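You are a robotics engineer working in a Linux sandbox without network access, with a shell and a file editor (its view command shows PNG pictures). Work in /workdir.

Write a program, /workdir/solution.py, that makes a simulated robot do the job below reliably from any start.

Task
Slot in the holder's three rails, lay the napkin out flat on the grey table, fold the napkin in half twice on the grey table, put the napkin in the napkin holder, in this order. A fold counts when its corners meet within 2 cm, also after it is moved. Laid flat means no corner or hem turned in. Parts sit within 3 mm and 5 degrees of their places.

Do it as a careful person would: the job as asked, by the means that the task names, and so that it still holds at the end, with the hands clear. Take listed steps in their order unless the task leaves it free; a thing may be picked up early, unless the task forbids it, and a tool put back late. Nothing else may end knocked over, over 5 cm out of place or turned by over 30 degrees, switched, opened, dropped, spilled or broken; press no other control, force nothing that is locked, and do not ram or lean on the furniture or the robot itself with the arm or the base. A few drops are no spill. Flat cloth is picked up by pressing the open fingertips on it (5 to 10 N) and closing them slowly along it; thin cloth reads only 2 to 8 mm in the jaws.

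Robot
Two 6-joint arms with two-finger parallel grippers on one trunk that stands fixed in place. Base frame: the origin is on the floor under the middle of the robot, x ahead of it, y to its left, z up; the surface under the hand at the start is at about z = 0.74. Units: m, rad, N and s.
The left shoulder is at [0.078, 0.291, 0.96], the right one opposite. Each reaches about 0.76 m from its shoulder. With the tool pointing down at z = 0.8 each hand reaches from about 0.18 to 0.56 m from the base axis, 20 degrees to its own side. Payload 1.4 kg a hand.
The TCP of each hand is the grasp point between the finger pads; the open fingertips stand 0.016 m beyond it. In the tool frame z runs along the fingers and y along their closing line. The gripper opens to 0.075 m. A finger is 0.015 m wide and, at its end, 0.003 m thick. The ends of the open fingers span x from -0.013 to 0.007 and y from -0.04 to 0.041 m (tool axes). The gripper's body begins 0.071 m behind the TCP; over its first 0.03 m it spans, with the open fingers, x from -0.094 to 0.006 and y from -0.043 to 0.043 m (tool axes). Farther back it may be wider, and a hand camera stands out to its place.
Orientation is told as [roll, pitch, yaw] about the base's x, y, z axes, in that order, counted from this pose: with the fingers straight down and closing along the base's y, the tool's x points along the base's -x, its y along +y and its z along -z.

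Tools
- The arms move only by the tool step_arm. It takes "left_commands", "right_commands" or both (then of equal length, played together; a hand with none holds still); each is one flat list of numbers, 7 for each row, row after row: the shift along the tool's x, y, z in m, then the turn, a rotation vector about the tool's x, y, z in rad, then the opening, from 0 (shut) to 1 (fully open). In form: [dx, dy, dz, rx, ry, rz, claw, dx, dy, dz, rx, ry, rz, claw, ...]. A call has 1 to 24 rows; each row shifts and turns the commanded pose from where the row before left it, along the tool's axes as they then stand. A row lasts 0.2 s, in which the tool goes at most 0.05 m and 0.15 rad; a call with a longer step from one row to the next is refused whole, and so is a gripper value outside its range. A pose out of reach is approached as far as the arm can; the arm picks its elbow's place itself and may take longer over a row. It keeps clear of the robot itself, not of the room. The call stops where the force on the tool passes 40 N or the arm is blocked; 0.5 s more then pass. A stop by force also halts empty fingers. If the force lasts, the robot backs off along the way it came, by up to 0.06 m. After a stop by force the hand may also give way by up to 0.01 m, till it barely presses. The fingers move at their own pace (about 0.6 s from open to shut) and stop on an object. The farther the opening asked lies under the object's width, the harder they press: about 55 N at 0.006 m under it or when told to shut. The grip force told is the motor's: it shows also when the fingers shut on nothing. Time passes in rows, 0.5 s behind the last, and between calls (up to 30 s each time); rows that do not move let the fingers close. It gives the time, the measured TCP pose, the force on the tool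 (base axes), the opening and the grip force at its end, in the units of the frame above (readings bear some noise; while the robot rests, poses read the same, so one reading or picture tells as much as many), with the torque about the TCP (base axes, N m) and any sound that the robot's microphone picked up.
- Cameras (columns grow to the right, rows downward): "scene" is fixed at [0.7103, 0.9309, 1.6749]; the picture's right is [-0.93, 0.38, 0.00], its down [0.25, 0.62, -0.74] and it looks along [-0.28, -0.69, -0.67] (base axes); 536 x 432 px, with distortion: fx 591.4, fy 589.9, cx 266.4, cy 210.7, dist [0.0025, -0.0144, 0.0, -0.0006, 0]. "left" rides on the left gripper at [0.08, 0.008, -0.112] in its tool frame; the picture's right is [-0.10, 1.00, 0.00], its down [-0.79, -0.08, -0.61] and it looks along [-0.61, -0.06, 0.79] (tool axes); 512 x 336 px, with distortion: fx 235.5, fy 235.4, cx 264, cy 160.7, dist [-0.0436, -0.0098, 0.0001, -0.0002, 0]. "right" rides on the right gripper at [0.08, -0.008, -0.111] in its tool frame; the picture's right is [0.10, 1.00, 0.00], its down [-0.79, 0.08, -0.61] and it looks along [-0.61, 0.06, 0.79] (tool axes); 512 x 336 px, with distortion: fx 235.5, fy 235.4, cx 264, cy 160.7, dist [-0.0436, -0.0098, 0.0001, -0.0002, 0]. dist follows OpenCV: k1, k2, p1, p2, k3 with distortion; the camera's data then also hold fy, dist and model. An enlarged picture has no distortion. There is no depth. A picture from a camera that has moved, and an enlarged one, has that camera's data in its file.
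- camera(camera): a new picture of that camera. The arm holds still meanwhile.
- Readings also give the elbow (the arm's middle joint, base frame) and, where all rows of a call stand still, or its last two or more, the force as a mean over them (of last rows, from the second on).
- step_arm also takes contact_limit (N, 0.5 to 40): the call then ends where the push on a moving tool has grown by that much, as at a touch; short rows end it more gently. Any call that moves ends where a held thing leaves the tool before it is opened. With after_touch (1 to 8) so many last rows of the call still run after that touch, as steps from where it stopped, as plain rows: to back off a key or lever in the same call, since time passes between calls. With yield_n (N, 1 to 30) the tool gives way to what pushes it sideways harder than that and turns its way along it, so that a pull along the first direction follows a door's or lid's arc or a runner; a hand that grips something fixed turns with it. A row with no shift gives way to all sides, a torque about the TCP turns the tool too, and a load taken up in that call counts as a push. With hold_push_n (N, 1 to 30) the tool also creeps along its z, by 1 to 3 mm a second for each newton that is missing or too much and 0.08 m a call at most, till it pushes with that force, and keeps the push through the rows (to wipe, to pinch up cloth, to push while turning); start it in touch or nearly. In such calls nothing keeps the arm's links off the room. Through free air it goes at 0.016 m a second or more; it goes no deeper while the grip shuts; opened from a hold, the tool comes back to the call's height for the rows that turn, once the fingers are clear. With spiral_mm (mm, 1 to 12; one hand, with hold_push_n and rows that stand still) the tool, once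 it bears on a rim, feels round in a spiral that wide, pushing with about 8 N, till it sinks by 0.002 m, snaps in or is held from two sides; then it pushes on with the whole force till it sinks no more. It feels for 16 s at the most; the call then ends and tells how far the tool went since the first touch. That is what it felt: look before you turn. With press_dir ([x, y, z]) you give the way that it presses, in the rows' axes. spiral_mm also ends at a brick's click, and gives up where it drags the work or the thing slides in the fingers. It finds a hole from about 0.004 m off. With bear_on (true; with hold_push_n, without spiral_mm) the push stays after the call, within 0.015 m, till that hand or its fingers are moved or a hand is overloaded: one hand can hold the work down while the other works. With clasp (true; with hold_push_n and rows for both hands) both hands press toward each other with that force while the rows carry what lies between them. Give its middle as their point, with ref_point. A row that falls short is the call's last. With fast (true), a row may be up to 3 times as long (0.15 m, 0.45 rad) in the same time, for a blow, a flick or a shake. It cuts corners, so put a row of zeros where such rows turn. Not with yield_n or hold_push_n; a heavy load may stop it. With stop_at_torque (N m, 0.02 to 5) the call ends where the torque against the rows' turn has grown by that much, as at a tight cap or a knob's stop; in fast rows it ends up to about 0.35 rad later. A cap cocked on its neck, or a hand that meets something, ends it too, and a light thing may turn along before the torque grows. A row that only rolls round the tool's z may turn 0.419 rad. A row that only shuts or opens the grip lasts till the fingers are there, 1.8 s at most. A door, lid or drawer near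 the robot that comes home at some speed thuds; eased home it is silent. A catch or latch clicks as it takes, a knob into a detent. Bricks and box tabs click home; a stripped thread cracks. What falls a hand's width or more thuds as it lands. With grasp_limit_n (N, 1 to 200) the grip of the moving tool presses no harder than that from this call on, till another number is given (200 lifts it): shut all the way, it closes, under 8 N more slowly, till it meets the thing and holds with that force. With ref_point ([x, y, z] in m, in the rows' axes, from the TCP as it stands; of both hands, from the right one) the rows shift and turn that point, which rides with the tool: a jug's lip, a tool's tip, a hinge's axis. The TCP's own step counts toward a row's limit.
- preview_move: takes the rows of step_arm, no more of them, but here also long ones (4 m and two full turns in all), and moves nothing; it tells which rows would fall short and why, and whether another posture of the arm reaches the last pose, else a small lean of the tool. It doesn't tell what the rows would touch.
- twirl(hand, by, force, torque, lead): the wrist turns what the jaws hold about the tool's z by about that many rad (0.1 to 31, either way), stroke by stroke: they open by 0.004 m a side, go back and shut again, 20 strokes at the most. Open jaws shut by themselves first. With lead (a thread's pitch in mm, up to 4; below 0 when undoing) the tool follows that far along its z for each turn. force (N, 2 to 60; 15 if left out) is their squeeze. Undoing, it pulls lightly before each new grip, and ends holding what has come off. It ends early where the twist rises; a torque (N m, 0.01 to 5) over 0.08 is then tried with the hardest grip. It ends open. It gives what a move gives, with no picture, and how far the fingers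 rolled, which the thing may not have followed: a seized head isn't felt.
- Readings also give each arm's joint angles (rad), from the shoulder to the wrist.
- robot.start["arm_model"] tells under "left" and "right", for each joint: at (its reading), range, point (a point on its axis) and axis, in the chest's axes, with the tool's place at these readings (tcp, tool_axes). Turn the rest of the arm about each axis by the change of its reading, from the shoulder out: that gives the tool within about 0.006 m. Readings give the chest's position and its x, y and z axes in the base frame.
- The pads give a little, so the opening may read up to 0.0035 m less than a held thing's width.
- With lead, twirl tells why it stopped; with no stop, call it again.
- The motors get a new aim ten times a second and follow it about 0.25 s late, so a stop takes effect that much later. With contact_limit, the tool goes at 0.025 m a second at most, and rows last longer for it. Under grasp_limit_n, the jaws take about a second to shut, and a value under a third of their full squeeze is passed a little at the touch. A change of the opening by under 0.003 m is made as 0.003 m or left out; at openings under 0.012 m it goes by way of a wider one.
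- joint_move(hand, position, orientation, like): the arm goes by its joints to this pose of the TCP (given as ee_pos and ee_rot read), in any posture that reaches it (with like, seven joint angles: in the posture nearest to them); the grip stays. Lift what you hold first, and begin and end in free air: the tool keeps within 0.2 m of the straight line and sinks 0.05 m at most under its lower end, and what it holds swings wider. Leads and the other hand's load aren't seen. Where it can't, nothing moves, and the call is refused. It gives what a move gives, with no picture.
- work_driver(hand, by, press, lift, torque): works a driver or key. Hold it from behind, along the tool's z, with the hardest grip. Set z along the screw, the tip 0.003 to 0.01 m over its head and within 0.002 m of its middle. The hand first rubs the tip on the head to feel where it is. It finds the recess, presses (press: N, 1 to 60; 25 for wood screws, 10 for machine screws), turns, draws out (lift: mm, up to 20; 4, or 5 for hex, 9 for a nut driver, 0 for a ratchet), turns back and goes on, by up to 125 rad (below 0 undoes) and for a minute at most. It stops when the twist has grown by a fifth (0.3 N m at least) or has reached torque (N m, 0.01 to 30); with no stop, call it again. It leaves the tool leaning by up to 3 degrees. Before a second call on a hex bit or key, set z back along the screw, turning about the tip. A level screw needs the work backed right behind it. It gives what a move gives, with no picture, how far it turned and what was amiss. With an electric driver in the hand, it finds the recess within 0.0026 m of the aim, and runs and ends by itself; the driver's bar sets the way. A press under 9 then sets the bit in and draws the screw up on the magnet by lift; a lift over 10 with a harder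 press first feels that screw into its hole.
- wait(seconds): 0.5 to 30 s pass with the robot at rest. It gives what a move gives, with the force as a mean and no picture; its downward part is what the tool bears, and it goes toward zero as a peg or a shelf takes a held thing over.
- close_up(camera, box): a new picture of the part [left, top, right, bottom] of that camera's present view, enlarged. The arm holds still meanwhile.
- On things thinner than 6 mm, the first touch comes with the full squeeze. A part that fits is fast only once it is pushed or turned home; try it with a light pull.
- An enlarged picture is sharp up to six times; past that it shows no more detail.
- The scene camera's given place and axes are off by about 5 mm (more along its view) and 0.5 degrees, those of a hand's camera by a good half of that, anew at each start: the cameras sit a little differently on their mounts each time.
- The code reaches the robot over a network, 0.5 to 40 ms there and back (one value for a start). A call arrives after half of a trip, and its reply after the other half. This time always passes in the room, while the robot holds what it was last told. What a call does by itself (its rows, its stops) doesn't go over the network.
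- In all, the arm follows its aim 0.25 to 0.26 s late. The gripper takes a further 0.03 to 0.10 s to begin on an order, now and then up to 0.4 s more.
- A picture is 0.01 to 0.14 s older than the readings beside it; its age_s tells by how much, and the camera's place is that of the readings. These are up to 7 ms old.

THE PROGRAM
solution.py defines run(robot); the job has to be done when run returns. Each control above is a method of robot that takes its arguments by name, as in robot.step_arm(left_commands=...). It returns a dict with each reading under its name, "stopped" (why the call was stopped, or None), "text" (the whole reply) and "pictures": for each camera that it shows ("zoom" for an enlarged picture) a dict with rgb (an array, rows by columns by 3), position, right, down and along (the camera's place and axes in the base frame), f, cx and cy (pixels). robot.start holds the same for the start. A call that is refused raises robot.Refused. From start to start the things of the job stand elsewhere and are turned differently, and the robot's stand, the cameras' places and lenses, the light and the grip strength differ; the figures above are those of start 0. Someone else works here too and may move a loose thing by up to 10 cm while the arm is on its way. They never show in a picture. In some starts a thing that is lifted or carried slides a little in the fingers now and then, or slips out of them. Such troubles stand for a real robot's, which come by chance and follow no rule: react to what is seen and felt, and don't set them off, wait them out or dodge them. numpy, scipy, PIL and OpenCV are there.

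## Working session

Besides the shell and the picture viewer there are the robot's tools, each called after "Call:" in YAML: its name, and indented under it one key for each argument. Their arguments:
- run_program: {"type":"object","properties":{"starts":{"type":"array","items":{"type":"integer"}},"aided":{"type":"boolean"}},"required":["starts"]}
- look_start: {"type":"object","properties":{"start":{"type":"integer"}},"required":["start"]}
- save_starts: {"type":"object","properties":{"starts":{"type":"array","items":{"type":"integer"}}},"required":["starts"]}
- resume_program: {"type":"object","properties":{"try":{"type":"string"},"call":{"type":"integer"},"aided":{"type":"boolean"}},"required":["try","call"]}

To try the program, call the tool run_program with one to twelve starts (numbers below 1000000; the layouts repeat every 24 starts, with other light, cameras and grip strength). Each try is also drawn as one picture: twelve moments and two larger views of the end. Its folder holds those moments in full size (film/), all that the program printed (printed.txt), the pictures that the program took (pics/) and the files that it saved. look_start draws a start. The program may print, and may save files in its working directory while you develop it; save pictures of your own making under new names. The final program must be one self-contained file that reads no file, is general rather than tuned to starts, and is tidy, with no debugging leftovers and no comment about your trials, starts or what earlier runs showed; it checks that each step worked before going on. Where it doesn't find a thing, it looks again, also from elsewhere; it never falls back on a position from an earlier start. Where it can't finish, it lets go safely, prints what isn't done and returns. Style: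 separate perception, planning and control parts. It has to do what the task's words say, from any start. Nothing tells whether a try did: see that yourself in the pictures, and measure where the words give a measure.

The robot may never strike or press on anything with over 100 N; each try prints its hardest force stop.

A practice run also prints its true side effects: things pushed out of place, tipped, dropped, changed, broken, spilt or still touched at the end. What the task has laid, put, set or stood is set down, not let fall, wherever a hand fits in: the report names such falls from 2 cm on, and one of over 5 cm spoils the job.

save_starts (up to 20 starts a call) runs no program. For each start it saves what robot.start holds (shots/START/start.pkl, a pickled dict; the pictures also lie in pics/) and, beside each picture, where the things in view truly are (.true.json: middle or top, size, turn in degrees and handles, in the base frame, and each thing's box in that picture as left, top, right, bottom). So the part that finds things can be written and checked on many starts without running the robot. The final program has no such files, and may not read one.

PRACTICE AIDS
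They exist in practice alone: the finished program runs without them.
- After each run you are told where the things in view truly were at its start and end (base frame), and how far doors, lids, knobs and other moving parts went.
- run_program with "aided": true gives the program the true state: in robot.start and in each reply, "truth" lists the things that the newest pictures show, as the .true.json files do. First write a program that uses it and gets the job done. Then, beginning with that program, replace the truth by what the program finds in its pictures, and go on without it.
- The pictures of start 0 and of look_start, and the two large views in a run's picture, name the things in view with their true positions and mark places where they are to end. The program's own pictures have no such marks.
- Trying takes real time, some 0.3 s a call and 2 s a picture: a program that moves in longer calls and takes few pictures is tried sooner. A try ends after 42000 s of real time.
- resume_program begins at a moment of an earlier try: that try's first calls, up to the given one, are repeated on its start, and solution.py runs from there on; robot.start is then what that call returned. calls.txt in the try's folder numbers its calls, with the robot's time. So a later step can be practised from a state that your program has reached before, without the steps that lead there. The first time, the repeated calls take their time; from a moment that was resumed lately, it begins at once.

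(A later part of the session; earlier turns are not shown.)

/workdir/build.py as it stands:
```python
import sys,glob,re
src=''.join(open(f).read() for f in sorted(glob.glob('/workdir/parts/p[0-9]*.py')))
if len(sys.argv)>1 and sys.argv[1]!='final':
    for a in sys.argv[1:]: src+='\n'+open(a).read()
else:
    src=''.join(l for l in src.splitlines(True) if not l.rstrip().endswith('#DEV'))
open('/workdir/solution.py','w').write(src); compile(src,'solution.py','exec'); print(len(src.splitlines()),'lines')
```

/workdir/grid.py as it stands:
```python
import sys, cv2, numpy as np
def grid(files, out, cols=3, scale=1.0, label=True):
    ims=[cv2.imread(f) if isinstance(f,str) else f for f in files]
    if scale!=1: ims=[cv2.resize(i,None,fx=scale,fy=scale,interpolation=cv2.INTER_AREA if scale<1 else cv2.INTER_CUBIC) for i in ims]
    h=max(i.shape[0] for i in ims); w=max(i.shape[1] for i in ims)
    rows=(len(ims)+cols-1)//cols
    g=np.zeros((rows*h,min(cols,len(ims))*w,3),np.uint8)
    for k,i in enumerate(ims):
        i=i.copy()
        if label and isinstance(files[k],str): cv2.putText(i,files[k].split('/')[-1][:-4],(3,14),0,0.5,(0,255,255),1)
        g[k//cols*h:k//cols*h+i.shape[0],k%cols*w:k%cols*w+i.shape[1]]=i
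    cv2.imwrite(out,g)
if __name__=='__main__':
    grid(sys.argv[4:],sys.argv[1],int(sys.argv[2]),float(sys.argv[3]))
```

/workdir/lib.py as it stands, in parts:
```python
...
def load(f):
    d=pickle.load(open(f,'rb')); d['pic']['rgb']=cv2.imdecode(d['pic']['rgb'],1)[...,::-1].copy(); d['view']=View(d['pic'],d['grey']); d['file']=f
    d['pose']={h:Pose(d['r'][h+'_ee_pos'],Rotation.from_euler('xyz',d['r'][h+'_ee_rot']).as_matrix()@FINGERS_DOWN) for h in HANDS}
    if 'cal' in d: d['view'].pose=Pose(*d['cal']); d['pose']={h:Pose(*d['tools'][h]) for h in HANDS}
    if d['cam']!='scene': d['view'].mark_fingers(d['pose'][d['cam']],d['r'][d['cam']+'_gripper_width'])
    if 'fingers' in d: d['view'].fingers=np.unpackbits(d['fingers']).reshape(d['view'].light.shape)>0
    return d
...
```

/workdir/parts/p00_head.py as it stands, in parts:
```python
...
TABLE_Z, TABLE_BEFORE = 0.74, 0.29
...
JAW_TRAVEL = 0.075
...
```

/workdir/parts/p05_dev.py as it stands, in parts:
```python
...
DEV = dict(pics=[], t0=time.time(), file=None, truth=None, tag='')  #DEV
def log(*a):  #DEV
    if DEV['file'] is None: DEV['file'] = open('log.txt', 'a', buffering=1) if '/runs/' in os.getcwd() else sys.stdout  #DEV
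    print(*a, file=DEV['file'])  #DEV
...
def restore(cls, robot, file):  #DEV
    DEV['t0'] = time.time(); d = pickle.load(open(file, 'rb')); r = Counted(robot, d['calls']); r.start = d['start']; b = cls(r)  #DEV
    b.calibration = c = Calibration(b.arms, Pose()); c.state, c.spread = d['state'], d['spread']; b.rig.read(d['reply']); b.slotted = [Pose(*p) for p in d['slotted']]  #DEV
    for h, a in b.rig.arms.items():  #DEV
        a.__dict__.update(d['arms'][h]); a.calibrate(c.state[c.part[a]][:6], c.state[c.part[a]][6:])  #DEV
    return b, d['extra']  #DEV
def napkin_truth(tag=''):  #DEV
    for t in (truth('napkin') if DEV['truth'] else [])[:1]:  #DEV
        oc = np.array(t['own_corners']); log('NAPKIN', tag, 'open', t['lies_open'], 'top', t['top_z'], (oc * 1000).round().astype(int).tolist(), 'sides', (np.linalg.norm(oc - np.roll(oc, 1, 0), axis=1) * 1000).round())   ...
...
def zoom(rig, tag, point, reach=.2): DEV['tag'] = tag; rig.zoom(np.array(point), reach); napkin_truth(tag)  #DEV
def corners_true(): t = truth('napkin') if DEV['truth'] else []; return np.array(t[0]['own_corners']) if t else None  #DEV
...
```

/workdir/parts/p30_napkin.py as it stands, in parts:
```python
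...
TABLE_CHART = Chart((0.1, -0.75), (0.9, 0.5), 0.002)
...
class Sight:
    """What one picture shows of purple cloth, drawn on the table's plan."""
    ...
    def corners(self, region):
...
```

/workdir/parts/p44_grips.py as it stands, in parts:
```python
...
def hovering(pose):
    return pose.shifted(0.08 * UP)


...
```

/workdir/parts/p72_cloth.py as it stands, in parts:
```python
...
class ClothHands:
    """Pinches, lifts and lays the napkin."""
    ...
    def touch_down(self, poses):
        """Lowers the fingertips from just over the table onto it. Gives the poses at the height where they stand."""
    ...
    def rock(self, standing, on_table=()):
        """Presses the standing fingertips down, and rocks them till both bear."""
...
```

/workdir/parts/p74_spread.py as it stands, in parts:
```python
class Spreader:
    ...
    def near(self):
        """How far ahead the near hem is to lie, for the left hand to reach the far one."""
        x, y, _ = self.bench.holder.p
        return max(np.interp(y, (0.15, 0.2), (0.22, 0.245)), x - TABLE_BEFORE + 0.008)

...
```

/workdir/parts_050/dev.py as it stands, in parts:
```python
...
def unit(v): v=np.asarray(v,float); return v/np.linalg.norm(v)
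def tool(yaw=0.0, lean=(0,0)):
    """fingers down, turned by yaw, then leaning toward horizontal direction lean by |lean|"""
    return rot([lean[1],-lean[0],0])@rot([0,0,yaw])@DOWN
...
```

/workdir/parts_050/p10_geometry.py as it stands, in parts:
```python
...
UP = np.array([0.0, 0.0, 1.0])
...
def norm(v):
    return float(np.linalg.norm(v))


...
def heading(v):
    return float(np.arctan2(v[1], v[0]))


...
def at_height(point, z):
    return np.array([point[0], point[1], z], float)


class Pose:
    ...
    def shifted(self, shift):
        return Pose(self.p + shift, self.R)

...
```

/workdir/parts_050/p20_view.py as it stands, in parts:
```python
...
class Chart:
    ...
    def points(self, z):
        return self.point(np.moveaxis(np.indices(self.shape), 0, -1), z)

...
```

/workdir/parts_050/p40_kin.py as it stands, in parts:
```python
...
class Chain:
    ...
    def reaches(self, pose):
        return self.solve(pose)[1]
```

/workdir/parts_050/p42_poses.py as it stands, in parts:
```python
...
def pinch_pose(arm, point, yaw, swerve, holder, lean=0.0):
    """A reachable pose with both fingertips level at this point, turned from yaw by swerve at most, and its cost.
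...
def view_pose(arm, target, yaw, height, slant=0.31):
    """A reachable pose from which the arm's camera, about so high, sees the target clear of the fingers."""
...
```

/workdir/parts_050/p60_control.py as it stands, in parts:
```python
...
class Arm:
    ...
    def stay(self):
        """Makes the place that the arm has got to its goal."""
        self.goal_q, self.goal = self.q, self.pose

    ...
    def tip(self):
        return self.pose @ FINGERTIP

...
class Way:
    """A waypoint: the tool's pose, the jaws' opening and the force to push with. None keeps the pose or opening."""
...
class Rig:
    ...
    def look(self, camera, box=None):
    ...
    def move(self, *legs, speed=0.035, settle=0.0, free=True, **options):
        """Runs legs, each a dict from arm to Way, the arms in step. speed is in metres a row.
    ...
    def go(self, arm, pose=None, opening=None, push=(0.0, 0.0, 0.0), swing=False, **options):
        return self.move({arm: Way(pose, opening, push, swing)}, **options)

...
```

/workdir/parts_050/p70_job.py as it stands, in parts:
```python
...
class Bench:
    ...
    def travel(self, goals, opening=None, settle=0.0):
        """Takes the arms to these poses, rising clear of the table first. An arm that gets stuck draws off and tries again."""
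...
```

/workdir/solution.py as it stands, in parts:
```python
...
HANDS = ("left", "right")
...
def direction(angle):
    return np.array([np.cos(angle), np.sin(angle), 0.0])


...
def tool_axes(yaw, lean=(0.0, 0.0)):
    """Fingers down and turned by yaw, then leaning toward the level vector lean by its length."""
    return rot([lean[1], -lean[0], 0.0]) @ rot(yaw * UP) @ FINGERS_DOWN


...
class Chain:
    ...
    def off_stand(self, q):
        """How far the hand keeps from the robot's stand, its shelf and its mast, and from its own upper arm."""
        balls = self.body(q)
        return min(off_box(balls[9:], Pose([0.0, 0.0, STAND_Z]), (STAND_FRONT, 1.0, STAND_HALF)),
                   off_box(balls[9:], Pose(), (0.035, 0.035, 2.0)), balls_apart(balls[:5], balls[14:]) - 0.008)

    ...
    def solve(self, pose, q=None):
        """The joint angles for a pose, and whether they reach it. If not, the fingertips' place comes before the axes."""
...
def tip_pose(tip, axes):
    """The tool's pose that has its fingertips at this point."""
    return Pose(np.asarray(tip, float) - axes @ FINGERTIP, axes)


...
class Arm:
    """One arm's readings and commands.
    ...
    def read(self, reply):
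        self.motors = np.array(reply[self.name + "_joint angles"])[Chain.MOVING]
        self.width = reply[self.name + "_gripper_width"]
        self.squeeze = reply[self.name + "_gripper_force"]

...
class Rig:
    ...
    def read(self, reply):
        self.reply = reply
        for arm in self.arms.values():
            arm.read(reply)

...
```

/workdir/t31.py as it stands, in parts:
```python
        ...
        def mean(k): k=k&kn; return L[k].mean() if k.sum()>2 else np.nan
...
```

View /workdir/view/a.png

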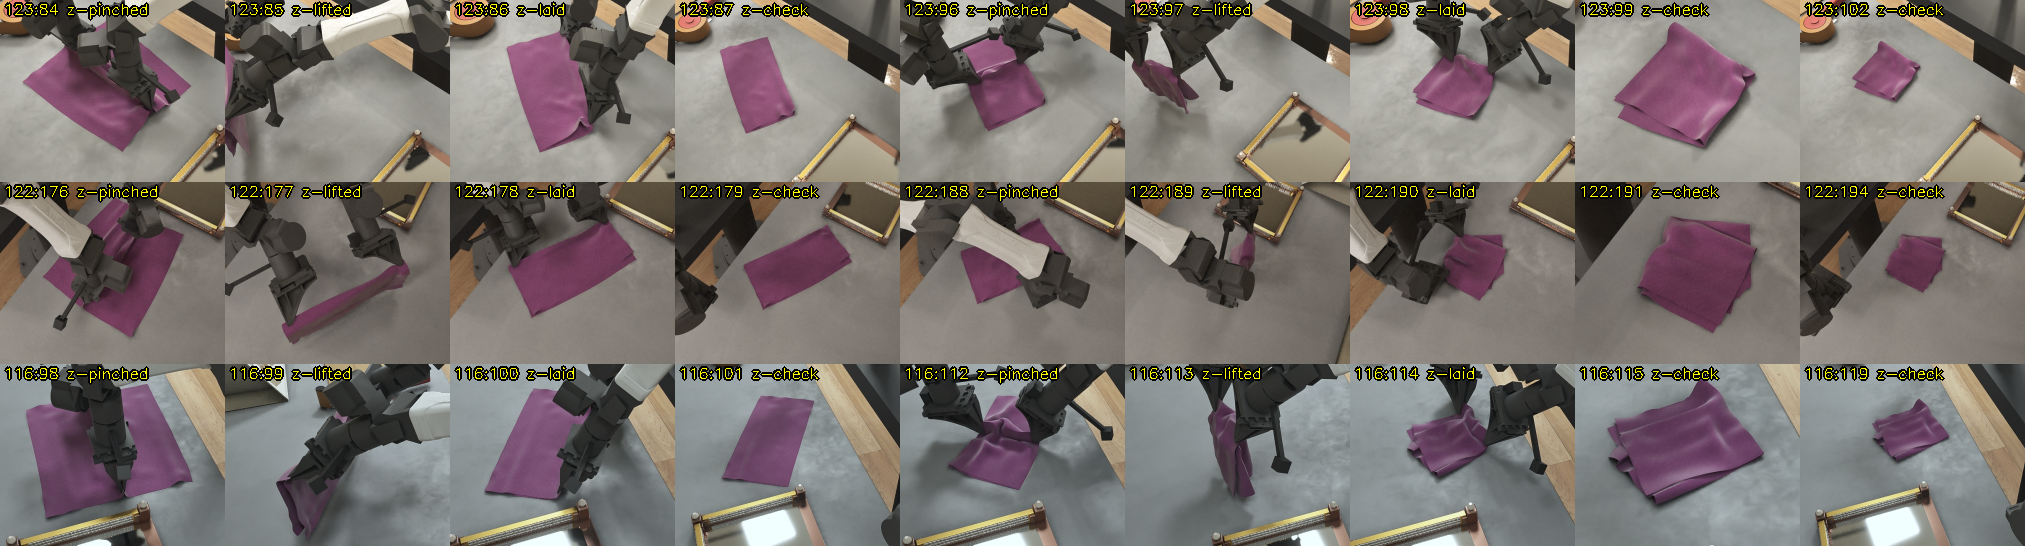

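```bash
cd /workdir && cat parts/p40_kin.py parts/p60_control.py && sed -n '/^def tool_axes/,/^$/p;/^class Pose/,$p' parts/p10_geometry.py
```

```text
# =============================================================================
# Planning: what the arms can reach
# =============================================================================

def balls_apart(one, two):
    """The gap between two sets of balls, each with rows of x, y, z and radius."""
    return float((np.linalg.norm(one[:, None, :3] - two[None, :, :3], axis=-1) - one[:, None, 3] - two[None, :, 3]).min())


def off_box(balls, frame, half):
    """How far balls keep from a box, given by the pose of its middle and its half sizes."""
    return float((np.linalg.norm(np.maximum(np.abs(frame.inverse() @ balls[:, :3]) - half, 0), axis=1) - balls[:, 3]).min())


class Chain:
    """One arm's kinematics, from the robot's arm model. Works on the six joints that move."""

    MOVING = [0, 1, 3, 4, 5, 6]
    MARGIN = np.array([0.05, 0.06, 0.05, 0.05, 0.05, 0.08])
    LEAST_BEND = 0.25
    HAND = np.array([[-0.044, 0, -0.125, 0.036], [0.085, 0, -0.122, 0.018], [0.03, 0, -0.122, 0.018],
                     [-0.003, 0, -0.005, 0.022], [-0.012, 0, -0.045, 0.032]]
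                    + [[x, y, -0.085, 0.024] for x in (-0.074, -0.016) for y in (-0.026, 0.026)])

    def __init__(self, model, chest):
        self.zero = np.array(model["at"])[self.MOVING]
        self.points = chest @ np.array(model["point"])[self.MOVING]
        self.axes = np.array([unit(a) for a in np.array(model["axis"])[self.MOVING]]) @ chest.R.T
        self.tool = chest @ Pose(model["tcp"], Rotation.from_matrix(np.array(model["tool_axes"]).T).as_matrix())
        self.low, self.high = (np.array(model["range"])[self.MOVING].T + [self.MARGIN, -self.MARGIN])
        upper, fore = unit(self.points[2] - self.points[1]), unit(self.points[3] - self.points[2])
        self.low[2] = self.zero[2] - np.arccos(upper @ fore) + self.LEAST_BEND
        self.base = self.points[0]

    def frames(self, q):
        """The tool's pose, and each joint's axis and a point on it."""
        R, p, axes, points = np.eye(3), np.zeros(3), [], []
        for axis, point, angle in zip(self.axes, self.points, q - self.zero):
            axes.append(R @ axis)
            points.append(R @ point + p)
            R = R @ rot(axis * angle)
            p = points[-1] - R @ point
        return Pose(p, R) @ self.tool, np.array(axes), np.array(points)

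    def forward(self, q):
        return self.frames(q)[0]

    def jacobian(self, q, point=(0.0, 0.0, 0.0)):
        """The tool's pose, and how the joints shift this point of it and turn it."""
        tool, axes, points = self.frames(q)
        return tool, np.vstack([np.cross(axes, tool @ point - points).T, axes.T])

    def body(self, q):
        """Balls that cover the arm, from the shoulder to the fingers and the camera: rows of x, y, z and radius."""
        tool, axes, joints = self.frames(q)
        links = np.vstack([np.linspace(joints[1], joints[2], 6), np.linspace(joints[2], joints[3], 7)[1:],
                           joints[4] + 0.015 * axes[4], joints[5]])
        return np.vstack([np.c_[links, np.full(len(links), 0.038)], np.c_[tool @ self.HAND[:, :3], self.HAND[:, 3]]])

    def off_stand(self, q):
        """How far the hand keeps from the robot's stand, its shelf and its mast, and from its own upper arm."""
        balls = self.body(q)
        return min(off_box(balls[9:], Pose([0.0, 0.0, STAND_Z]), (STAND_FRONT, 1.0, STAND_HALF)),
                   off_box(balls[9:], Pose(), (0.035, 0.035, 2.0)), balls_apart(balls[:5], balls[14:]) - 0.008)

    def offset_by(self, offsets):
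        """This chain for joints that truly stand so much beyond their readings."""
        other = copy.copy(self)
        other.zero = self.zero - offsets
        return other

    def solve(self, pose, q=None):
        """The joint angles for a pose, and whether they reach it. If not, the fingertips' place comes before the axes."""
        watch()  #DEV
        tip = pose @ FINGERTIP
        if q is None:
            side, out = self.axes[0, 2], heading(pose @ [-0.044, 0, -0.166] - self.base)
            roll = wrap(heading(pose.R[:, 1]) - np.pi / 2 - out)
            q = np.array([side * out, 0.5, 1.6, 0.8, np.pi / 2, -side * roll])
        q = np.clip(q, self.low, self.high)
        aim = pose.R
        for count in range(34):
            tool, slopes = self.jacobian(q, FINGERTIP)
            aim = tool.R if count == 28 else aim
            error = np.r_[tip - tool @ FINGERTIP, rotvec(aim @ tool.R.T)]
            if norm(error) < 1e-4:
                break
            weights = np.r_[[1.0] * 3, [0.1 if count < 4 else 0.03] * 3]
            slopes, pull, free = slopes * weights[:, None], error * weights, np.ones(6, bool)
            for _ in range(3):
                step = np.linalg.solve((slopes * free).T @ (slopes * free) + 5e-5 * np.eye(6), (slopes * free).T @ pull)
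                stuck = (q <= self.low) & (step < 0) | (q >= self.high) & (step > 0)
                if not stuck.any():
                    break
                free &= ~stuck
            room = np.where(step > 0, self.high - q, q - self.low) + 1e-4
            step *= min(1.0, (np.minimum(room + (room < 2e-4), 0.4) / np.maximum(np.abs(step), 1e-9)).min())
            q = np.clip(q + step * (0.5 if 10 < count < 28 else 1.0), self.low, self.high)
        return q, norm(error[:3]) < 1e-3 and norm(rotvec(pose.R @ tool.R.T)) < 4e-3

    def nearest(self, pose):
        """The reachable pose that is nearest to this one."""
        return self.forward(self.solve(pose)[0])

    def reaches(self, pose):
        return self.solve(pose)[1]


# =============================================================================
# Control: the arms
# =============================================================================

class Halt(Exception):
    """A step that cannot be finished."""


class Arm:
    """One arm's readings and commands.

    goal is where the tool is meant to be. The pose that the robot is told, aim, leads it by
    what the joints' friction takes, and by what a wanted push on the work takes."""

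    BEHIND = np.array([-10, -27, -13, -16, -15, -18]) * 1e-3
    AHEAD = np.array([10, 20, 15, 13, 15, 18]) * 1e-3
    PLAY = np.array([3.2, 1.1, 0.0, 1.6, 2.5, 3.7]) * 1e-3
    STIFFNESS = np.array([80.0, 80.0, 80.0, 10.0, 10.0, 10.0])

    def __init__(self, name, start):
        self.name, self.side = name, 1 if name == "left" else -1
        chest = Pose(start["chest position"], np.array(start["chest axes"]).T)
        self.told = self.chain = Chain(start["arm_model"][name], chest)
        tool = Pose(start[name + "_ee_pos"], Rotation.from_euler("xyz", start[name + "_ee_rot"]).as_matrix() @ FINGERS_DOWN)
        self.told_mount = self.mount = tool.inverse() @ View(start["pictures"][name]).pose
        self.opening, self.lead = JAW_TRAVEL, np.zeros(6)
        self.read(start)
        self.restart()

    def read(self, reply):
        self.motors = np.array(reply[self.name + "_joint angles"])[Chain.MOVING]
        self.width = reply[self.name + "_gripper_width"]
        self.squeeze = reply[self.name + "_gripper_force"]

    def read_camera(self, camera):
        """Takes the joint angles from the pose that is told with a picture."""
        tool, slopes = self.told.jacobian(self.motors)
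        error = tool.error_to(camera @ self.told_mount.inverse())
        self.motors = self.motors + np.linalg.lstsq(slopes, error, rcond=1e-3)[0]

    def calibrate(self, offsets, mount):
        self.chain = self.told.offset_by(offsets)
        self.mount = self.told_mount.turned(mount[3:]).shifted(mount[:3])
        self.goal = self.chain.forward(self.goal_q)

    @property
    def q(self):
        return self.motors - self.PLAY * np.clip(self.lead / self.AHEAD, -1, 1)

    @property
    def pose(self):
        return self.chain.forward(self.q)

    def restart(self):
        """Takes the command to lie where the arm is."""
        self.aim_q, self.lead, self.push = self.motors, np.zeros(6), np.zeros(3)
        self.stay()

    def stay(self):
        """Makes the place that the arm has got to its goal."""
        self.goal_q, self.goal = self.q, self.pose

    def advance(self, q, push):
        """Moves the goal on to these joint angles, and gives the aim that brings the arm there."""
        self.lead = np.clip(self.lead + 5 * (q - self.goal_q), self.BEHIND, self.AHEAD)
        (self.goal, slopes), self.goal_q, self.push = self.chain.jacobian(q), q, push
        return q + self.lead + slopes[:3].T @ push / self.STIFFNESS

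    def stand_free(self):
        """Takes in that the arm stands in free air: the robot's command lies no farther off than friction allows."""
        self.aim_q = self.q + np.clip(self.aim_q - self.q, 1.6 * self.BEHIND, 1.6 * self.AHEAD)

    def trim(self):
        """The aim that takes out what is left of the error in free air."""
        error = self.goal_q - self.q
        lag = np.clip(self.aim_q - self.q, 1.6 * self.BEHIND, 1.6 * self.AHEAD)
        lead = np.where(error > 0, np.maximum(lag, 0.8 * self.AHEAD), np.minimum(lag, 0.8 * self.BEHIND))
        self.lead = np.where(np.abs(error) > 0.0015, lead, lag - error)
        return self.goal_q + self.lead

    @property
    def tip(self):
        return self.pose @ FINGERTIP

    @property
    def miss(self):
        return self.goal @ FINGERTIP - self.tip


class Way:
    """A waypoint: the tool's pose, the jaws' opening and the force to push with. None keeps the pose or opening."""

    def __init__(self, pose=None, opening=None, push=(0.0, 0.0, 0.0), swing=False):
        self.pose, self.opening, self.push, self.swing = pose, opening, np.array(push, float), swing


class Rig:
    """The robot's arms and cameras."""

    def __init__(self, robot):
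        self.robot = robot
        self.arms = {name: Arm(name, robot.start) for name in HANDS}
        self.left, self.right = self.arms["left"], self.arms["right"]
        self.grey = {name: View(picture).grey for name, picture in robot.start["pictures"].items()}
        self.scene = View(robot.start["pictures"]["scene"])
        self.reply = robot.start

    def other(self, arm):
        return self.left if arm is self.right else self.right

    def read(self, reply):
        self.reply = reply
        for arm in self.arms.values():
            arm.read(reply)

    def look(self, camera, box=None):
        if box is None:
            reply = self.robot.camera(camera=camera)
        else:
            reply = self.robot.close_up(camera=camera, box=[int(v) for v in box])
        picture = reply["pictures"][camera if box is None else "zoom"]
        view = View(picture, self.grey[camera])
        if camera in self.arms:
            arm = self.arms[camera]
            arm.read_camera(view.pose)
            view.pose = arm.pose @ arm.mount
            view.mark_fingers(arm.pose, arm.width)
        for arm in self.arms.values():
            if arm.name != camera:
                view.mark_balls(arm.chain.body(arm.q))
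        record(self, camera, picture, reply, view)  #DEV
        return view

    def zoom(self, point, reach):
        """An enlarged picture from the scene camera of the level square that reaches so far round the point."""
        pixels = self.scene.project(point + reach * np.array([[x, y, 0.0] for x in (-1, 1) for y in (-1, 1)]))
        low = np.clip(pixels.min(axis=0), 0, self.scene.size - 41)
        return self.look("scene", np.r_[low, np.clip(pixels.max(axis=0), low + 40, self.scene.size - 1)])

    def move(self, *legs, speed=0.035, settle=0.0, free=True, **options):
        """Runs legs, each a dict from arm to Way, the arms in step. speed is in metres a row.

        With settle, it corrects the end till it is that near. A move in free air that falls short
        is tried once more. Tells whether it ran to its end."""
        tracks = {arm: [] for arm in self.arms.values() if any(arm in leg for leg in legs)}
        for number, leg in enumerate(legs):
            count = max(self.rows_for(arm, way, speed) for arm, way in leg.items())
            parts = np.arange(1, count + 1) / count
            if number == len(legs) - 1 and count > 1:
                parts = np.r_[parts[:-1], 1 - 0.3 / count, 1.0]
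            for arm, track in tracks.items():
                track += self.track(arm, leg.get(arm, Way(push=arm.push)), parts)
        ends = {arm: Way(arm.goal, arm.opening) for arm in tracks}
        done = self.play(tracks, **options)
        if free and not done and not self.reply["stopped"]:
            done = self.move(ends, speed=speed, free=False)
        if done and settle:
            self.settle(list(tracks), settle)
        return done

    def go(self, arm, pose=None, opening=None, push=(0.0, 0.0, 0.0), swing=False, **options):
        return self.move({arm: Way(pose, opening, push, swing)}, **options)

    def settle(self, arms, within, tries=3):
        for _ in range(tries):
            off = [arm for arm in arms if norm(arm.miss) > within or arm.goal.gap(arm.pose)[1] > 8 * within]
            if not off:
                return
            self.play({arm: [(arm.trim(), arm.opening)] for arm in off})

    @staticmethod
    def rows_for(arm, way, speed):
        q = arm.goal_q if way.pose is None else arm.chain.solve(way.pose, None if way.swing else arm.goal_q)[0]
        shift, turn = arm.goal.gap(arm.chain.forward(q))
        turn = max(turn, np.abs(q - arm.goal_q).max() * (1.0 if way.swing else 0.5))
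        jaws = 0.0 if way.opening is None else abs(way.opening - arm.opening)
        return int(np.ceil(max(shift / speed, turn / min(0.13, 6 * speed), norm(way.push - arm.push) / 4,
                               jaws / speed if speed < 0.01 else 0.0, 0.5)))

    @staticmethod
    def track(arm, way, parts):
        """The aims and openings of one leg: straight, or by the joints if it is a swing."""
        begin, begin_q, push, opening = arm.goal, arm.goal_q, arm.push, arm.opening
        end = begin if way.pose is None else way.pose
        end_q = arm.chain.solve(end)[0] if way.swing else None
        arm.opening = opening if way.opening is None else float(np.clip(way.opening, 0, JAW_TRAVEL))
        rows = []
        for part in parts:
            if way.swing:
                q = begin_q + part * (end_q - begin_q)
            else:
                q = arm.chain.solve(begin.toward(end, part), arm.goal_q)[0]
                if part == 1 and norm(arm.chain.forward(q) @ FINGERTIP - end @ FINGERTIP) > .004: log('UNREACHED', arm.name, end.p, arm.chain.forward(q).gap(end))  #DEV
            rows.append((arm.advance(q, push + part * (way.push - push)), opening + part * (arm.opening - opening)))
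        return rows

    def play(self, tracks, **options):
        """Sends tracks of (aim, opening) as rows that keep to the robot's limits."""
        rows = {arm: [] for arm in tracks}
        last = {arm: arm.aim_q for arm in tracks}
        for aims in zip(*tracks.values()):
            gaps = [arm.told.forward(last[arm]).gap(arm.told.forward(q)) for arm, (q, _) in zip(tracks, aims)]
            count = int(np.ceil(max(max(shift / 0.047, turn / 0.143, 0.5) for shift, turn in gaps)))
            for arm, (q, opening) in zip(tracks, aims):
                for before, after in zip(np.linspace(last[arm], q, count + 1), np.linspace(last[arm], q, count + 1)[1:]):
                    step = arm.told.forward(before).inverse() @ arm.told.forward(after)
                    rows[arm].append((after, [*step.p, *rotvec(step.R), opening / JAW_TRAVEL]))
                last[arm] = q
        for first in range(0, len(next(iter(rows.values()))), 24):
            chunks = {arm: rows[arm][first:first + 24] for arm in rows}
            self.read(self.robot.step_arm(**{arm.name + "_commands": [float(v) for _, row in chunk for v in row]
                                             for arm, chunk in chunks.items()}, **options))
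            for arm, chunk in chunks.items():
                arm.aim_q = chunk[-1][0]
            trace(self, chunks)  #DEV
            if self.reply["stopped"]:
                for arm in chunks:
                    arm.restart()
                return False
            short = [arm for arm in chunks if arm.name + " hand out of reach" in self.reply["text"]]
            if short:
                for arm in chunks:
                    self.resync(arm)
                return False
        return True

    def resync(self, arm):
        """Sets the robot's command to where the arm is, after rows that fell short."""
        arm.restart()
        try:
            self.read(self.robot.joint_move(hand=arm.name, position=self.reply[arm.name + "_ee_pos"],
                                            orientation=self.reply[arm.name + "_ee_rot"],
                                            like=self.reply[arm.name + "_joint angles"]))
            log('  RESYNC', arm.name, ((arm.aim_q - arm.motors) * 1000).round(), self.reply['time_s'], self.reply['text'][:200] if self.reply['stopped'] else '')  #DEV
        except self.robot.Refused:
            log('  RESYNC refused')  #DEV
            arm.stay()
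class Pose:
    """A rigid frame: origin p and axes R (columns)."""

    def __init__(self, p=(0.0, 0.0, 0.0), R=None):
        self.p = np.array(p, float)
        self.R = np.eye(3) if R is None else np.array(R, float)

    def __matmul__(self, other):
        if isinstance(other, Pose):
            return Pose(self.R @ other.p + self.p, self.R @ other.R)
        return np.asarray(other, float) @ self.R.T + self.p

    def inverse(self):
        return Pose(-self.R.T @ self.p, self.R.T)

    def shifted(self, shift):
        return Pose(self.p + shift, self.R)

    def turned(self, vector, pivot=None):
        pivot = self.p if pivot is None else pivot
        turn = rot(vector)
        return Pose(pivot + turn @ (self.p - pivot), turn @ self.R)

    def toward(self, other, part):
        return Pose(self.p + part * (other.p - self.p), self.R @ rot(part * rotvec(self.R.T @ other.R)))

    def error_to(self, other):
        """The shift and the turn, in base axes, that lead to another frame."""
        return np.r_[other.p - self.p, rotvec(other.R @ self.R.T)]

    def gap(self, other):
        """Distance and angle to another frame."""
        return norm(other.p - self.p), norm(rotvec(self.R.T @ other.R))

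    @property
    def yaw(self):
        return heading(self.R[:, 0])


def flat_pose(point, yaw):
    return Pose(point, rot(yaw * UP))


def tool_axes(yaw, lean=(0.0, 0.0)):
def tool_axes(yaw, lean=(0.0, 0.0)):
    """Fingers down and turned by yaw, then leaning toward the level vector lean by its length."""
    """Fingers down and turned by yaw, then leaning toward the level vector lean by its length."""
    return rot([lean[1], -lean[0], 0.0]) @ rot(yaw * UP) @ FINGERS_DOWN
    return rot([lean[1], -lean[0], 0.0]) @ rot(yaw * UP) @ FINGERS_DOWN
```

```bash
cd /workdir && cat lib.py | head -40 && cat > t40.py <<'E'
from lib import *
import solution as S
from solution import *
st=pickle.load(open(glob.glob('shots/*/start.pkl')[0],'rb'))
arms={h:Arm(h,st) for h in HANDS}
c=arms['left'].chain
print('range',c.low,c.high); print('zero',c.zero); print(c.points); print(c.axes); print(c.tool.p)
def scoop(tip,psi,th,side): return tip_pose(tip,tool_axes(psi+side*np.pi/2,th*direction(psi)))
for h,a in arms.items():
  for psi in np.radians([0,-45,-90,-135,180,135,90,45]):
    print(h,'psi',round(np.degrees(psi)))
    for x in (0.6,0.53,0.46,0.39,0.32,0.25):
        row=''
        for y in (0.1,0.03,-0.04,-0.11,-0.18,-0.25,-0.32,-0.39,-0.46):
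            best=0
            for th in (1.2,1.0,0.8,0.6,0.4):
                ok=False
                for side in (1,-1):
                    q,r=a.chain.solve(scoop([x,y,0.745],psi,th,side))
                    if r and a.chain.off_stand(q)>0.015: ok=True;break
                if ok: best=th;break
            row+=f' {best:3.1f}' if best else '   -'
        print('  ',f'{x:.2f}',row)
E
time python t40.py > /tmp/o.txt; head -18 /tmp/o.txt; tail -n +16 /tmp/o.txt > /tmp/o2.txt; python - <<'E'
L=open('/tmp/o.txt').read().splitlines()
i=[k for k,l in enumerate(L) if 'psi' in l]
B=[L[k:k+7] for k in i]
for a,b in zip(B[:8],B[8:]):
    for u,v in zip(a,b): print(u.ljust(48),v)
E
```

```text
import glob,pickle,json,sys,time,os
src=''.join(open(f).read() for f in sorted(glob.glob('/workdir/parts/p[0-9]*.py')))
exec(compile(src,'all_parts','exec'))
from grid import grid
np.set_printoptions(precision=4, suppress=True, linewidth=170)
def big(v,s=1): return cv2.resize(v.rgb[...,::-1].copy(),None,fx=s,fy=s,interpolation=cv2.INTER_CUBIC)
def dots(im,P,col,s=1,r=1):
    for p in np.reshape(P,(-1,2)): cv2.circle(im,tuple((((p+.5)*s-.5)*16).astype(int)),int(r*16),col,-1,cv2.LINE_AA,4)
def text(im,t,y=14): cv2.putText(im,t,(3,y),0,0.5,(0,0,0),3); cv2.putText(im,t,(3,y),0,0.5,(0,255,255),1)
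def load(f):
    d=pickle.load(open(f,'rb')); d['pic']['rgb']=cv2.imdecode(d['pic']['rgb'],1)[...,::-1].copy(); d['view']=View(d['pic'],d['grey']); d['file']=f
    d['pose']={h:Pose(d['r'][h+'_ee_pos'],Rotation.from_euler('xyz',d['r'][h+'_ee_rot']).as_matrix()@FINGERS_DOWN) for h in HANDS}
    if 'cal' in d: d['view'].pose=Pose(*d['cal']); d['pose']={h:Pose(*d['tools'][h]) for h in HANDS}
    if d['cam']!='scene': d['view'].mark_fingers(d['pose'][d['cam']],d['r'][d['cam']+'_gripper_width'])
    if 'fingers' in d: d['view'].fingers=np.unpackbits(d['fingers']).reshape(d['view'].light.shape)>0
    return d
def recs(run): return [load(f) for f in sorted(glob.glob(f'/workdir/runs/{run}/rec/*.pkl'))]
def shot(k):
    return pickle.load(open(f'/workdir/shots/{k}/start.pkl','rb')), json.load(open(f'/workdir/shots/{k}/pics/000_scene.true.json'))['things']
range [-2.5331 -1.4759  0.4901 -1.4859  0.0849 -1.9795] [2.9694 1.9995 3.0043 1.4859 3.0567 1.9795]
zero [0.0239 0.1686 1.7467 1.2254 1.5712 0.0213]
[[0.0598 0.3    0.9191]
 [0.0798 0.2995 0.96  ]
 [0.1241 0.2984 1.2203]
 [0.3749 0.2926 1.194 ]
 [0.4145 0.2917 1.12  ]
 [0.375  0.2927 1.0847]]
[[ 0.      0.     -1.    ]
 [ 0.0235  0.9997  0.    ]
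 [ 0.0235  0.9997  0.    ]
 [ 0.0235  0.9997  0.    ]
 [ 0.9997 -0.0235  0.001 ]
 [-0.001  -0.0002  1.    ]]
[0.3311 0.2927 0.9536]
left psi 0
   0.60  1.2 1.2 1.2 1.2 1.2   -   -   -   -
   0.53  1.2 1.2 1.2 1.2   -   -   -   -   -
left psi 0                                       right psi 0
   0.60  1.2 1.2 1.2 1.2 1.2   -   -   -   -        0.60  1.2 1.2 1.2 1.2 1.2 1.2 1.2 1.2 1.2
   0.53  1.2 1.2 1.2 1.2   -   -   -   -   -        0.53  1.2 1.2 1.2 1.2 1.2 1.2 1.2 1.2 1.2
   0.46  1.2 1.2 1.2 1.2 1.2   -   -   -   -        0.46  1.2 1.2 1.2 1.2 1.0 1.0 1.0 1.0 1.2
   0.39  1.0 1.0 1.0 1.0 1.0   -   -   -   -        0.39  1.0 1.0 1.0 1.0 1.0 0.8 0.8 0.8 1.0
   0.32  0.8 0.8 0.8 0.8 0.8   -   -   -   -        0.32  0.6 0.6 0.6 0.6 0.8 0.6 0.6 0.8 0.8
   0.25    -   -   -   -   -   -   -   -   -        0.25    -   -   -   -   -   -   -   -   -
left psi -45                                     right psi -45
   0.60  1.2 1.2 1.2 1.2 1.2   -   -   -   -        0.60    -   -   -   - 1.2 1.2 1.2 1.2 1.2
   0.53  1.2 1.2 1.2 1.2 1.2 1.2   -   -   -        0.53    -   -   - 1.2 1.2 1.2 1.2 1.2 1.2
   0.46  1.2 1.2 1.2 1.2 1.2 1.2 1.2   -   -        0.46    -   - 1.0 1.2 1.2 1.2 1.2 1.2 1.2
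   0.39  1.0 1.0 1.2 1.2 1.2 1.2 1.2   -   -        0.39    - 0.6 1.2 1.2 1.2 1.2 1.2 1.2 1.0
   0.32  0.8 0.8 0.8 0.8 0.8 0.8 0.8   -   -        0.32    - 0.6 0.6 0.6 0.6 0.6 0.6 0.6 0.8
   0.25    -   -   -   -   -   -   -   -   -        0.25    -   -   -   -   -   -   -   -   -
left psi -90                                     right psi -90
   0.60    -   -   -   -   -   -   -   -   -        0.60    -   -   -   -   -   -   -   -   -
   0.53  1.2 1.2 1.2 1.2   - 1.2   -   -   -        0.53    -   -   -   -   - 0.4 0.6 1.0 1.2
   0.46  1.2 1.2 1.2 1.2 1.2 1.2 1.2   -   -        0.46    -   -   - 0.4 0.6 0.8 1.0 1.2 1.2
   0.39  1.2 1.2 1.2 1.2 1.2 1.2 1.2   -   -        0.39    -   - 0.4 0.6 0.8 1.0 1.2 1.2 1.2
   0.32  1.2 1.2 1.2 1.2 1.2 1.2 1.2 1.2   -        0.32    - 0.4 0.6 0.8 1.0 1.2 1.2 1.2 1.2
   0.25    -   -   -   -   -   -   -   -   -        0.25    -   -   -   -   -   -   -   -   -
left psi -135                                    right psi -135
   0.60    -   -   -   -   -   -   -   -   -        0.60    -   -   -   -   -   -   -   -   -
   0.53    -   -   -   -   -   -   -   -   -        0.53    -   -   -   -   -   -   -   -   -
   0.46  0.4   -   -   -   -   -   -   -   -        0.46    -   -   -   - 0.4 0.4 0.4 0.4 0.4
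   0.39  0.8 0.8 0.6   -   -   -   -   -   -        0.39    -   -   - 0.4 0.6 0.6 0.8 0.8 0.8
   0.32  1.0 1.0 1.2 1.0   -   -   -   -   -        0.32    - 0.4 0.4 0.6 0.8 0.8 1.0 1.0 1.2
   0.25  1.2 1.2 1.2 1.2 1.2   -   -   -   -        0.25    - 0.4 0.6 0.8 0.8 1.0 1.2 1.2 1.2
left psi 180                                     right psi 180
   0.60    -   -   -   -   -   -   -   -   -        0.60    -   -   -   -   -   -   -   -   -
   0.53    -   -   -   -   -   -   -   -   -        0.53    -   -   -   -   -   -   -   -   -
   0.46    -   -   -   -   -   -   -   -   -        0.46    -   -   -   - 0.4 0.4 0.4 0.4 0.4
   0.39  0.4   -   -   -   -   -   -   -   -        0.39    -   - 0.4 0.4 0.6 0.6 0.6 0.6 0.6
   0.32  0.6 0.4 0.4   -   -   -   -   -   -        0.32    - 0.4 0.6 0.6 0.8 0.8 0.8 0.8 0.8
   0.25  0.8 0.8 0.6   -   -   -   -   -   -        0.25  0.4 0.6 0.8 1.0 1.0 1.0 1.0 1.0 1.0
left psi 135                                     right psi 135
   0.60    -   -   -   -   -   -   -   -   -        0.60    -   -   -   -   -   -   -   -   -
   0.53    -   -   -   -   -   -   -   -   -        0.53    -   -   -   -   -   -   -   -   -
   0.46    -   -   -   -   -   -   -   -   -        0.46    -   -   - 0.4 0.4 0.4 0.4 0.4 0.4
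   0.39  0.4   -   -   -   -   -   -   -   -        0.39    - 0.6 0.8 0.8 0.8 0.6 0.8 0.6 0.4
   0.32  0.6 0.4   -   -   -   -   -   -   -        0.32  1.0 1.2 1.0 1.0 1.0 1.0 0.8 0.8 0.6
   0.25  0.6 0.6 0.4   -   -   -   -   -   -        0.25  1.2 1.2 1.2 1.2 1.2 1.2 1.0 1.0 0.8
left psi 90                                      right psi 90
   0.60    -   -   -   -   -   -   -   -   -        0.60    -   -   -   -   -   -   -   -   -
   0.53    -   -   -   -   -   -   -   -   -        0.53  1.2 1.2 1.2 1.2 1.0 0.8 0.4   -   -
   0.46    -   -   -   -   -   -   -   -   -        0.46  1.2 1.2 1.2 1.2 1.2 1.2 1.0 0.6 0.4
   0.39  0.6 0.4   -   -   -   -   -   -   -        0.39  1.2 1.2 1.2 1.2 1.2 1.2 1.0 0.8 0.6
   0.32  0.6 0.4   -   -   -   -   -   -   -        0.32  1.2 1.2 1.2 1.2 1.2 1.2 1.2 1.2 1.0
   0.25    -   -   -   -   -   -   -   -   -        0.25    -   -   -   -   -   -   -   -   -
left psi 45                                      right psi 45
   0.60    -   -   -   -   -   -   -   -   -        0.60  1.2 1.2 1.2 1.2 1.2 1.2 1.2 1.2 1.2
   0.53  1.2   -   -   -   -   -   -   -   -        0.53  1.2 1.2 1.2 1.2 1.2 1.2 1.2 1.2 1.2
   0.46  1.2 0.8   -   -   -   -   -   -   -        0.46  1.2 1.2 1.2 1.2 1.2 1.2 1.2 1.2 1.2
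   0.39  1.2 1.0 0.4   -   -   -   -   -   -        0.39  1.2 1.0 1.0 1.0 1.0 1.2 1.2 1.2 1.2
   0.32  0.6 0.6 0.6   -   -   -   -   -   -        0.32  0.8 0.8 0.8 0.8 0.6 0.6 0.6 0.6 0.6
   0.25    -   -   -   -   -   -   -   -   -        0.25    -   -   -   -   -   -   -   -   -
real	0m29.325s
user	0m29.389s
sys	0m0.068s
```

```bash
cd /workdir && cp -r parts parts_061
cat > exp.py <<'E'
def scoop_axes(psi,th,side): return tool_axes(psi+side*np.pi/2,th*direction(psi))
def low_pose(low,axes,opening):
    up=axes[:,1]*np.sign(axes[2,1]); return tip_pose(low+(opening/2+0.003)*up,axes)
def run(robot):
    DEV['limit']=600
    b,extra=restore(Bench,robot,'/workdir/runs/050_start104/ck_fold1_277.pkl'); rig=b.rig; H=ClothHands(b); arm=rig.right
    try:
        zoom(rig,'z-0',[.42,-.14,.74]); c=corners_true(); c=c[np.argsort(c[:,1])]; C=at_height(c[:2].mean(0),TABLE_Z); inward=unit(at_height(c[2:].mean(0),TABLE_Z)-C); along=np.cross(UP,inward)
        op,shut=.06,.03
        def shot(t): DEV['tag']=t; rig.look('right'); rig.look('left'); napkin_truth(t)
        b.travel({rig.left:view_pose(rig.left,C+.04*along,-1.2,.2,1.1)},JAW_TRAVEL)
        pose=pinch_pose(arm,C+(.008+op/2)*along+.016*inward,heading(inward),0.0,b.holder)[0]
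        b.travel({arm:hovering(pose)},JAW_TRAVEL); DEV['tag']='hover'
        s=Sight(rig.look('right')); near=min(s.corners(np.linalg.norm(TABLE_CHART.points(TABLE_Z)-C,axis=-1)<.06),key=lambda k:norm(k.point-C)); log('AIM',(near.point-C)*1000)
        d=at_height(near.point-C,0); C=C+d; pose=pose.shifted(d)
        rig.go(arm,pose.shifted(.015*UP),op,speed=.025,settle=.002)
        H.rock(H.touch_down({arm:pose})); z=arm.tip[2]; log('Z',z); shot('pressed')
        rig.move({arm:Way(arm.goal.shifted((op-shut)/2*along),shut,-7*UP)},{arm:Way(push=-6.5*UP)},speed=.006,free=False); shot('arched')
        mouth=at_height(arm.tip-.016*inward,z); arm.stay()
        rig.move({arm:Way(arm.goal.shifted(.012*UP))},{arm:Way(arm.goal.shifted(.06*UP),.05)},speed=.012)
        ax=next(a for a in (scoop_axes(heading(inward),1.0,s) for s in (1,-1)) if arm.chain.reaches(low_pose(mouth,a,.05)))
        rig.go(arm,low_pose(mouth-.04*inward+.04*UP,ax,.05),speed=.03)
        rig.go(arm,low_pose(mouth-.025*inward+.008*UP,ax,.05),speed=.015,settle=.002); shot('before')
        rig.go(arm,low_pose(mouth+.022*inward+.005*UP,ax,.05),speed=.012,settle=.002); shot('in')
        rig.move({arm:Way(low_pose(mouth+.022*inward+.014*UP,ax,0),0.0)},{arm:Way()},{arm:Way()},speed=.009); shot('shut')
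        rig.go(arm,arm.goal.shifted(.07*UP+.02*inward),speed=.015); shot('lifted')
        rig.go(arm,low_pose(mouth+.02*inward-.015*along+.004*UP,ax,0),speed=.015,settle=.002); shot('down')
        rig.move({arm:Way(low_pose(mouth+.02*inward-.015*along+.004*UP,ax,.02),.02)},{arm:Way(low_pose(mouth-.02*inward-.015*along+.004*UP,ax,.02))},speed=.009); shot('out')
    except KeyboardInterrupt: log('watchdog')
    except Exception:
        import traceback; log('ERROR',traceback.format_exc())
E
python build.py exp.py; cat sv.py; python zc.py 061_start112,061_start113,061_start122 z-check 10 0.0024 1:11
```

```text
2484 lines
# python sv.py run cam tagprefix cols scale [crop l,t,r,b] [slice]
from lib import *
import re
ims=[]; os.system('rm -f view/a.png')
for run in sum([sorted(glob.glob('runs/'+g)) for g in sys.argv[1].split(',')],[]):
  for cam in sys.argv[2].split(','):
    L=[m for m in re.findall(r'  pic (\d+) (\w+) (\S+)',open(run+'/log.txt').read()) if m[1]==cam and any(m[2].startswith(t) for t in sys.argv[3].split(','))]
    for n,c,t in eval('L[%s]'%(sys.argv[7] if len(sys.argv)>7 else ':')):
        d=pickle.load(open(f'{run}/rec/{int(n):03d}.pkl','rb')); im=cv2.imdecode(d['pic']['rgb'],1); sc=float(sys.argv[5])
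        if c=='scene': im=cv2.resize(im,(512,412))[38:374]
        if len(sys.argv)>6 and sys.argv[6]!='-': l,t0,r,bm=eval(sys.argv[6]); im=im[t0:bm,l:r]
        im=cv2.resize(im,None,fx=sc,fy=sc,interpolation=cv2.INTER_AREA if sc<1 else cv2.INTER_CUBIC); text(im,f"{run.split('start')[-1]}:{n} {t}"); ims.append(im)
grid(ims,'view/a.png',int(sys.argv[4])); print(len(ims))
30
```

View /workdir/view/a.png

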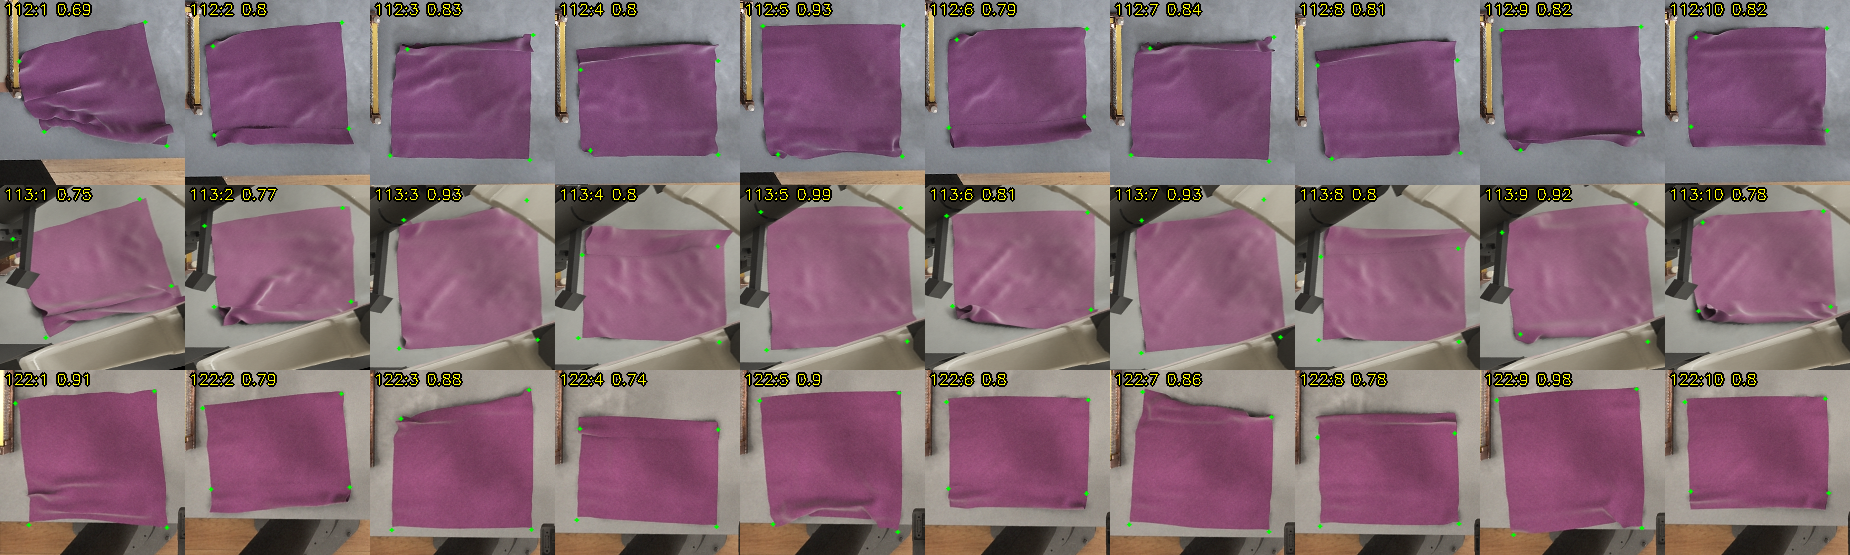

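Call:
resume_program:
  try: "050_start104"
  call: 277
  aided: true

```text
start 104: the program ran to its end; ended at 440 s after 41 calls; force stops 0; side effects: none; picture: runs/062_start104/film.png
truly, at the start (base frame, m): rhinestone rail middle [0.228, 0.154, 0.752], turned -89.0 degrees; rhinestone rail middle [0.267, 0.079, 0.752], turned -87.0 degrees; rhinestone rail middle [0.306, 0.007, 0.752], turned -88.0 degrees; napkin middle [0.447, -0.193, 0.756], its own corners [[0.462, -0.139, 0.741], [0.539, -0.176, 0.741], [0.497, -0.276, 0.741], [0.325, -0.155, 0.741]], 33% lying open; grey table top [0.545, -0.12, 0.74], turned -90.0 degrees; napkin holder top [0.49, 0.155, 0.748], turned -90.0 degrees; napkin holder middle [0.49, 0.155, 0.766], turned -90.0 degrees; little drawer middle [0.449, 0.365, 0.755], turned -90.0 degrees; little drawer middle [0.294, 0.405, 0.755], turned -90.0 degrees
truly, at the end (base frame, m): rhinestone rail middle [0.489, 0.042, 0.76], turned 0.0 degrees; rhinestone rail middle [0.487, 0.271, 0.76], turned 0.0 degrees; rhinestone rail middle [0.604, 0.157, 0.76], turned -90.0 degrees; napkin middle [0.428, -0.183, 0.741], its own corners [[0.576, -0.081, 0.741], [0.41, -0.364, 0.741], [0.409, -0.367, 0.741], [0.579, -0.085, 0.741]], 52% lying open; grey table top [0.545, -0.12, 0.74], turned -90.0 degrees; napkin holder top [0.489, 0.156, 0.748], turned -90.0 degrees; little drawer middle [0.294, 0.405, 0.755], turned -90.0 degrees; little drawer middle [0.294, 0.53, 0.755], turned -90.0 degrees; red tape gun middle [0.399, -0.626, 0.769], turned 10.0 degrees; little drawer middle [0.449, 0.365, 0.755], turned -90.0 degrees; chest top middle [0.455, 0.508, 0.755], turned -90.0 degrees; chest base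 middle [0.445, 0.68, 0.812], turned -90.0 degrees; napkin holder middle [0.489, 0.156, 0.766], turned -90.0 degrees; pearl cap middle [0.255, 0.78, 0.753], turned -90.0 degrees; pearl cap middle [0.305, 0.78, 0.753], turned -90.0 degrees; grooved post middle [0.375, 0.805, 0.807], turned -90.0 degrees
```

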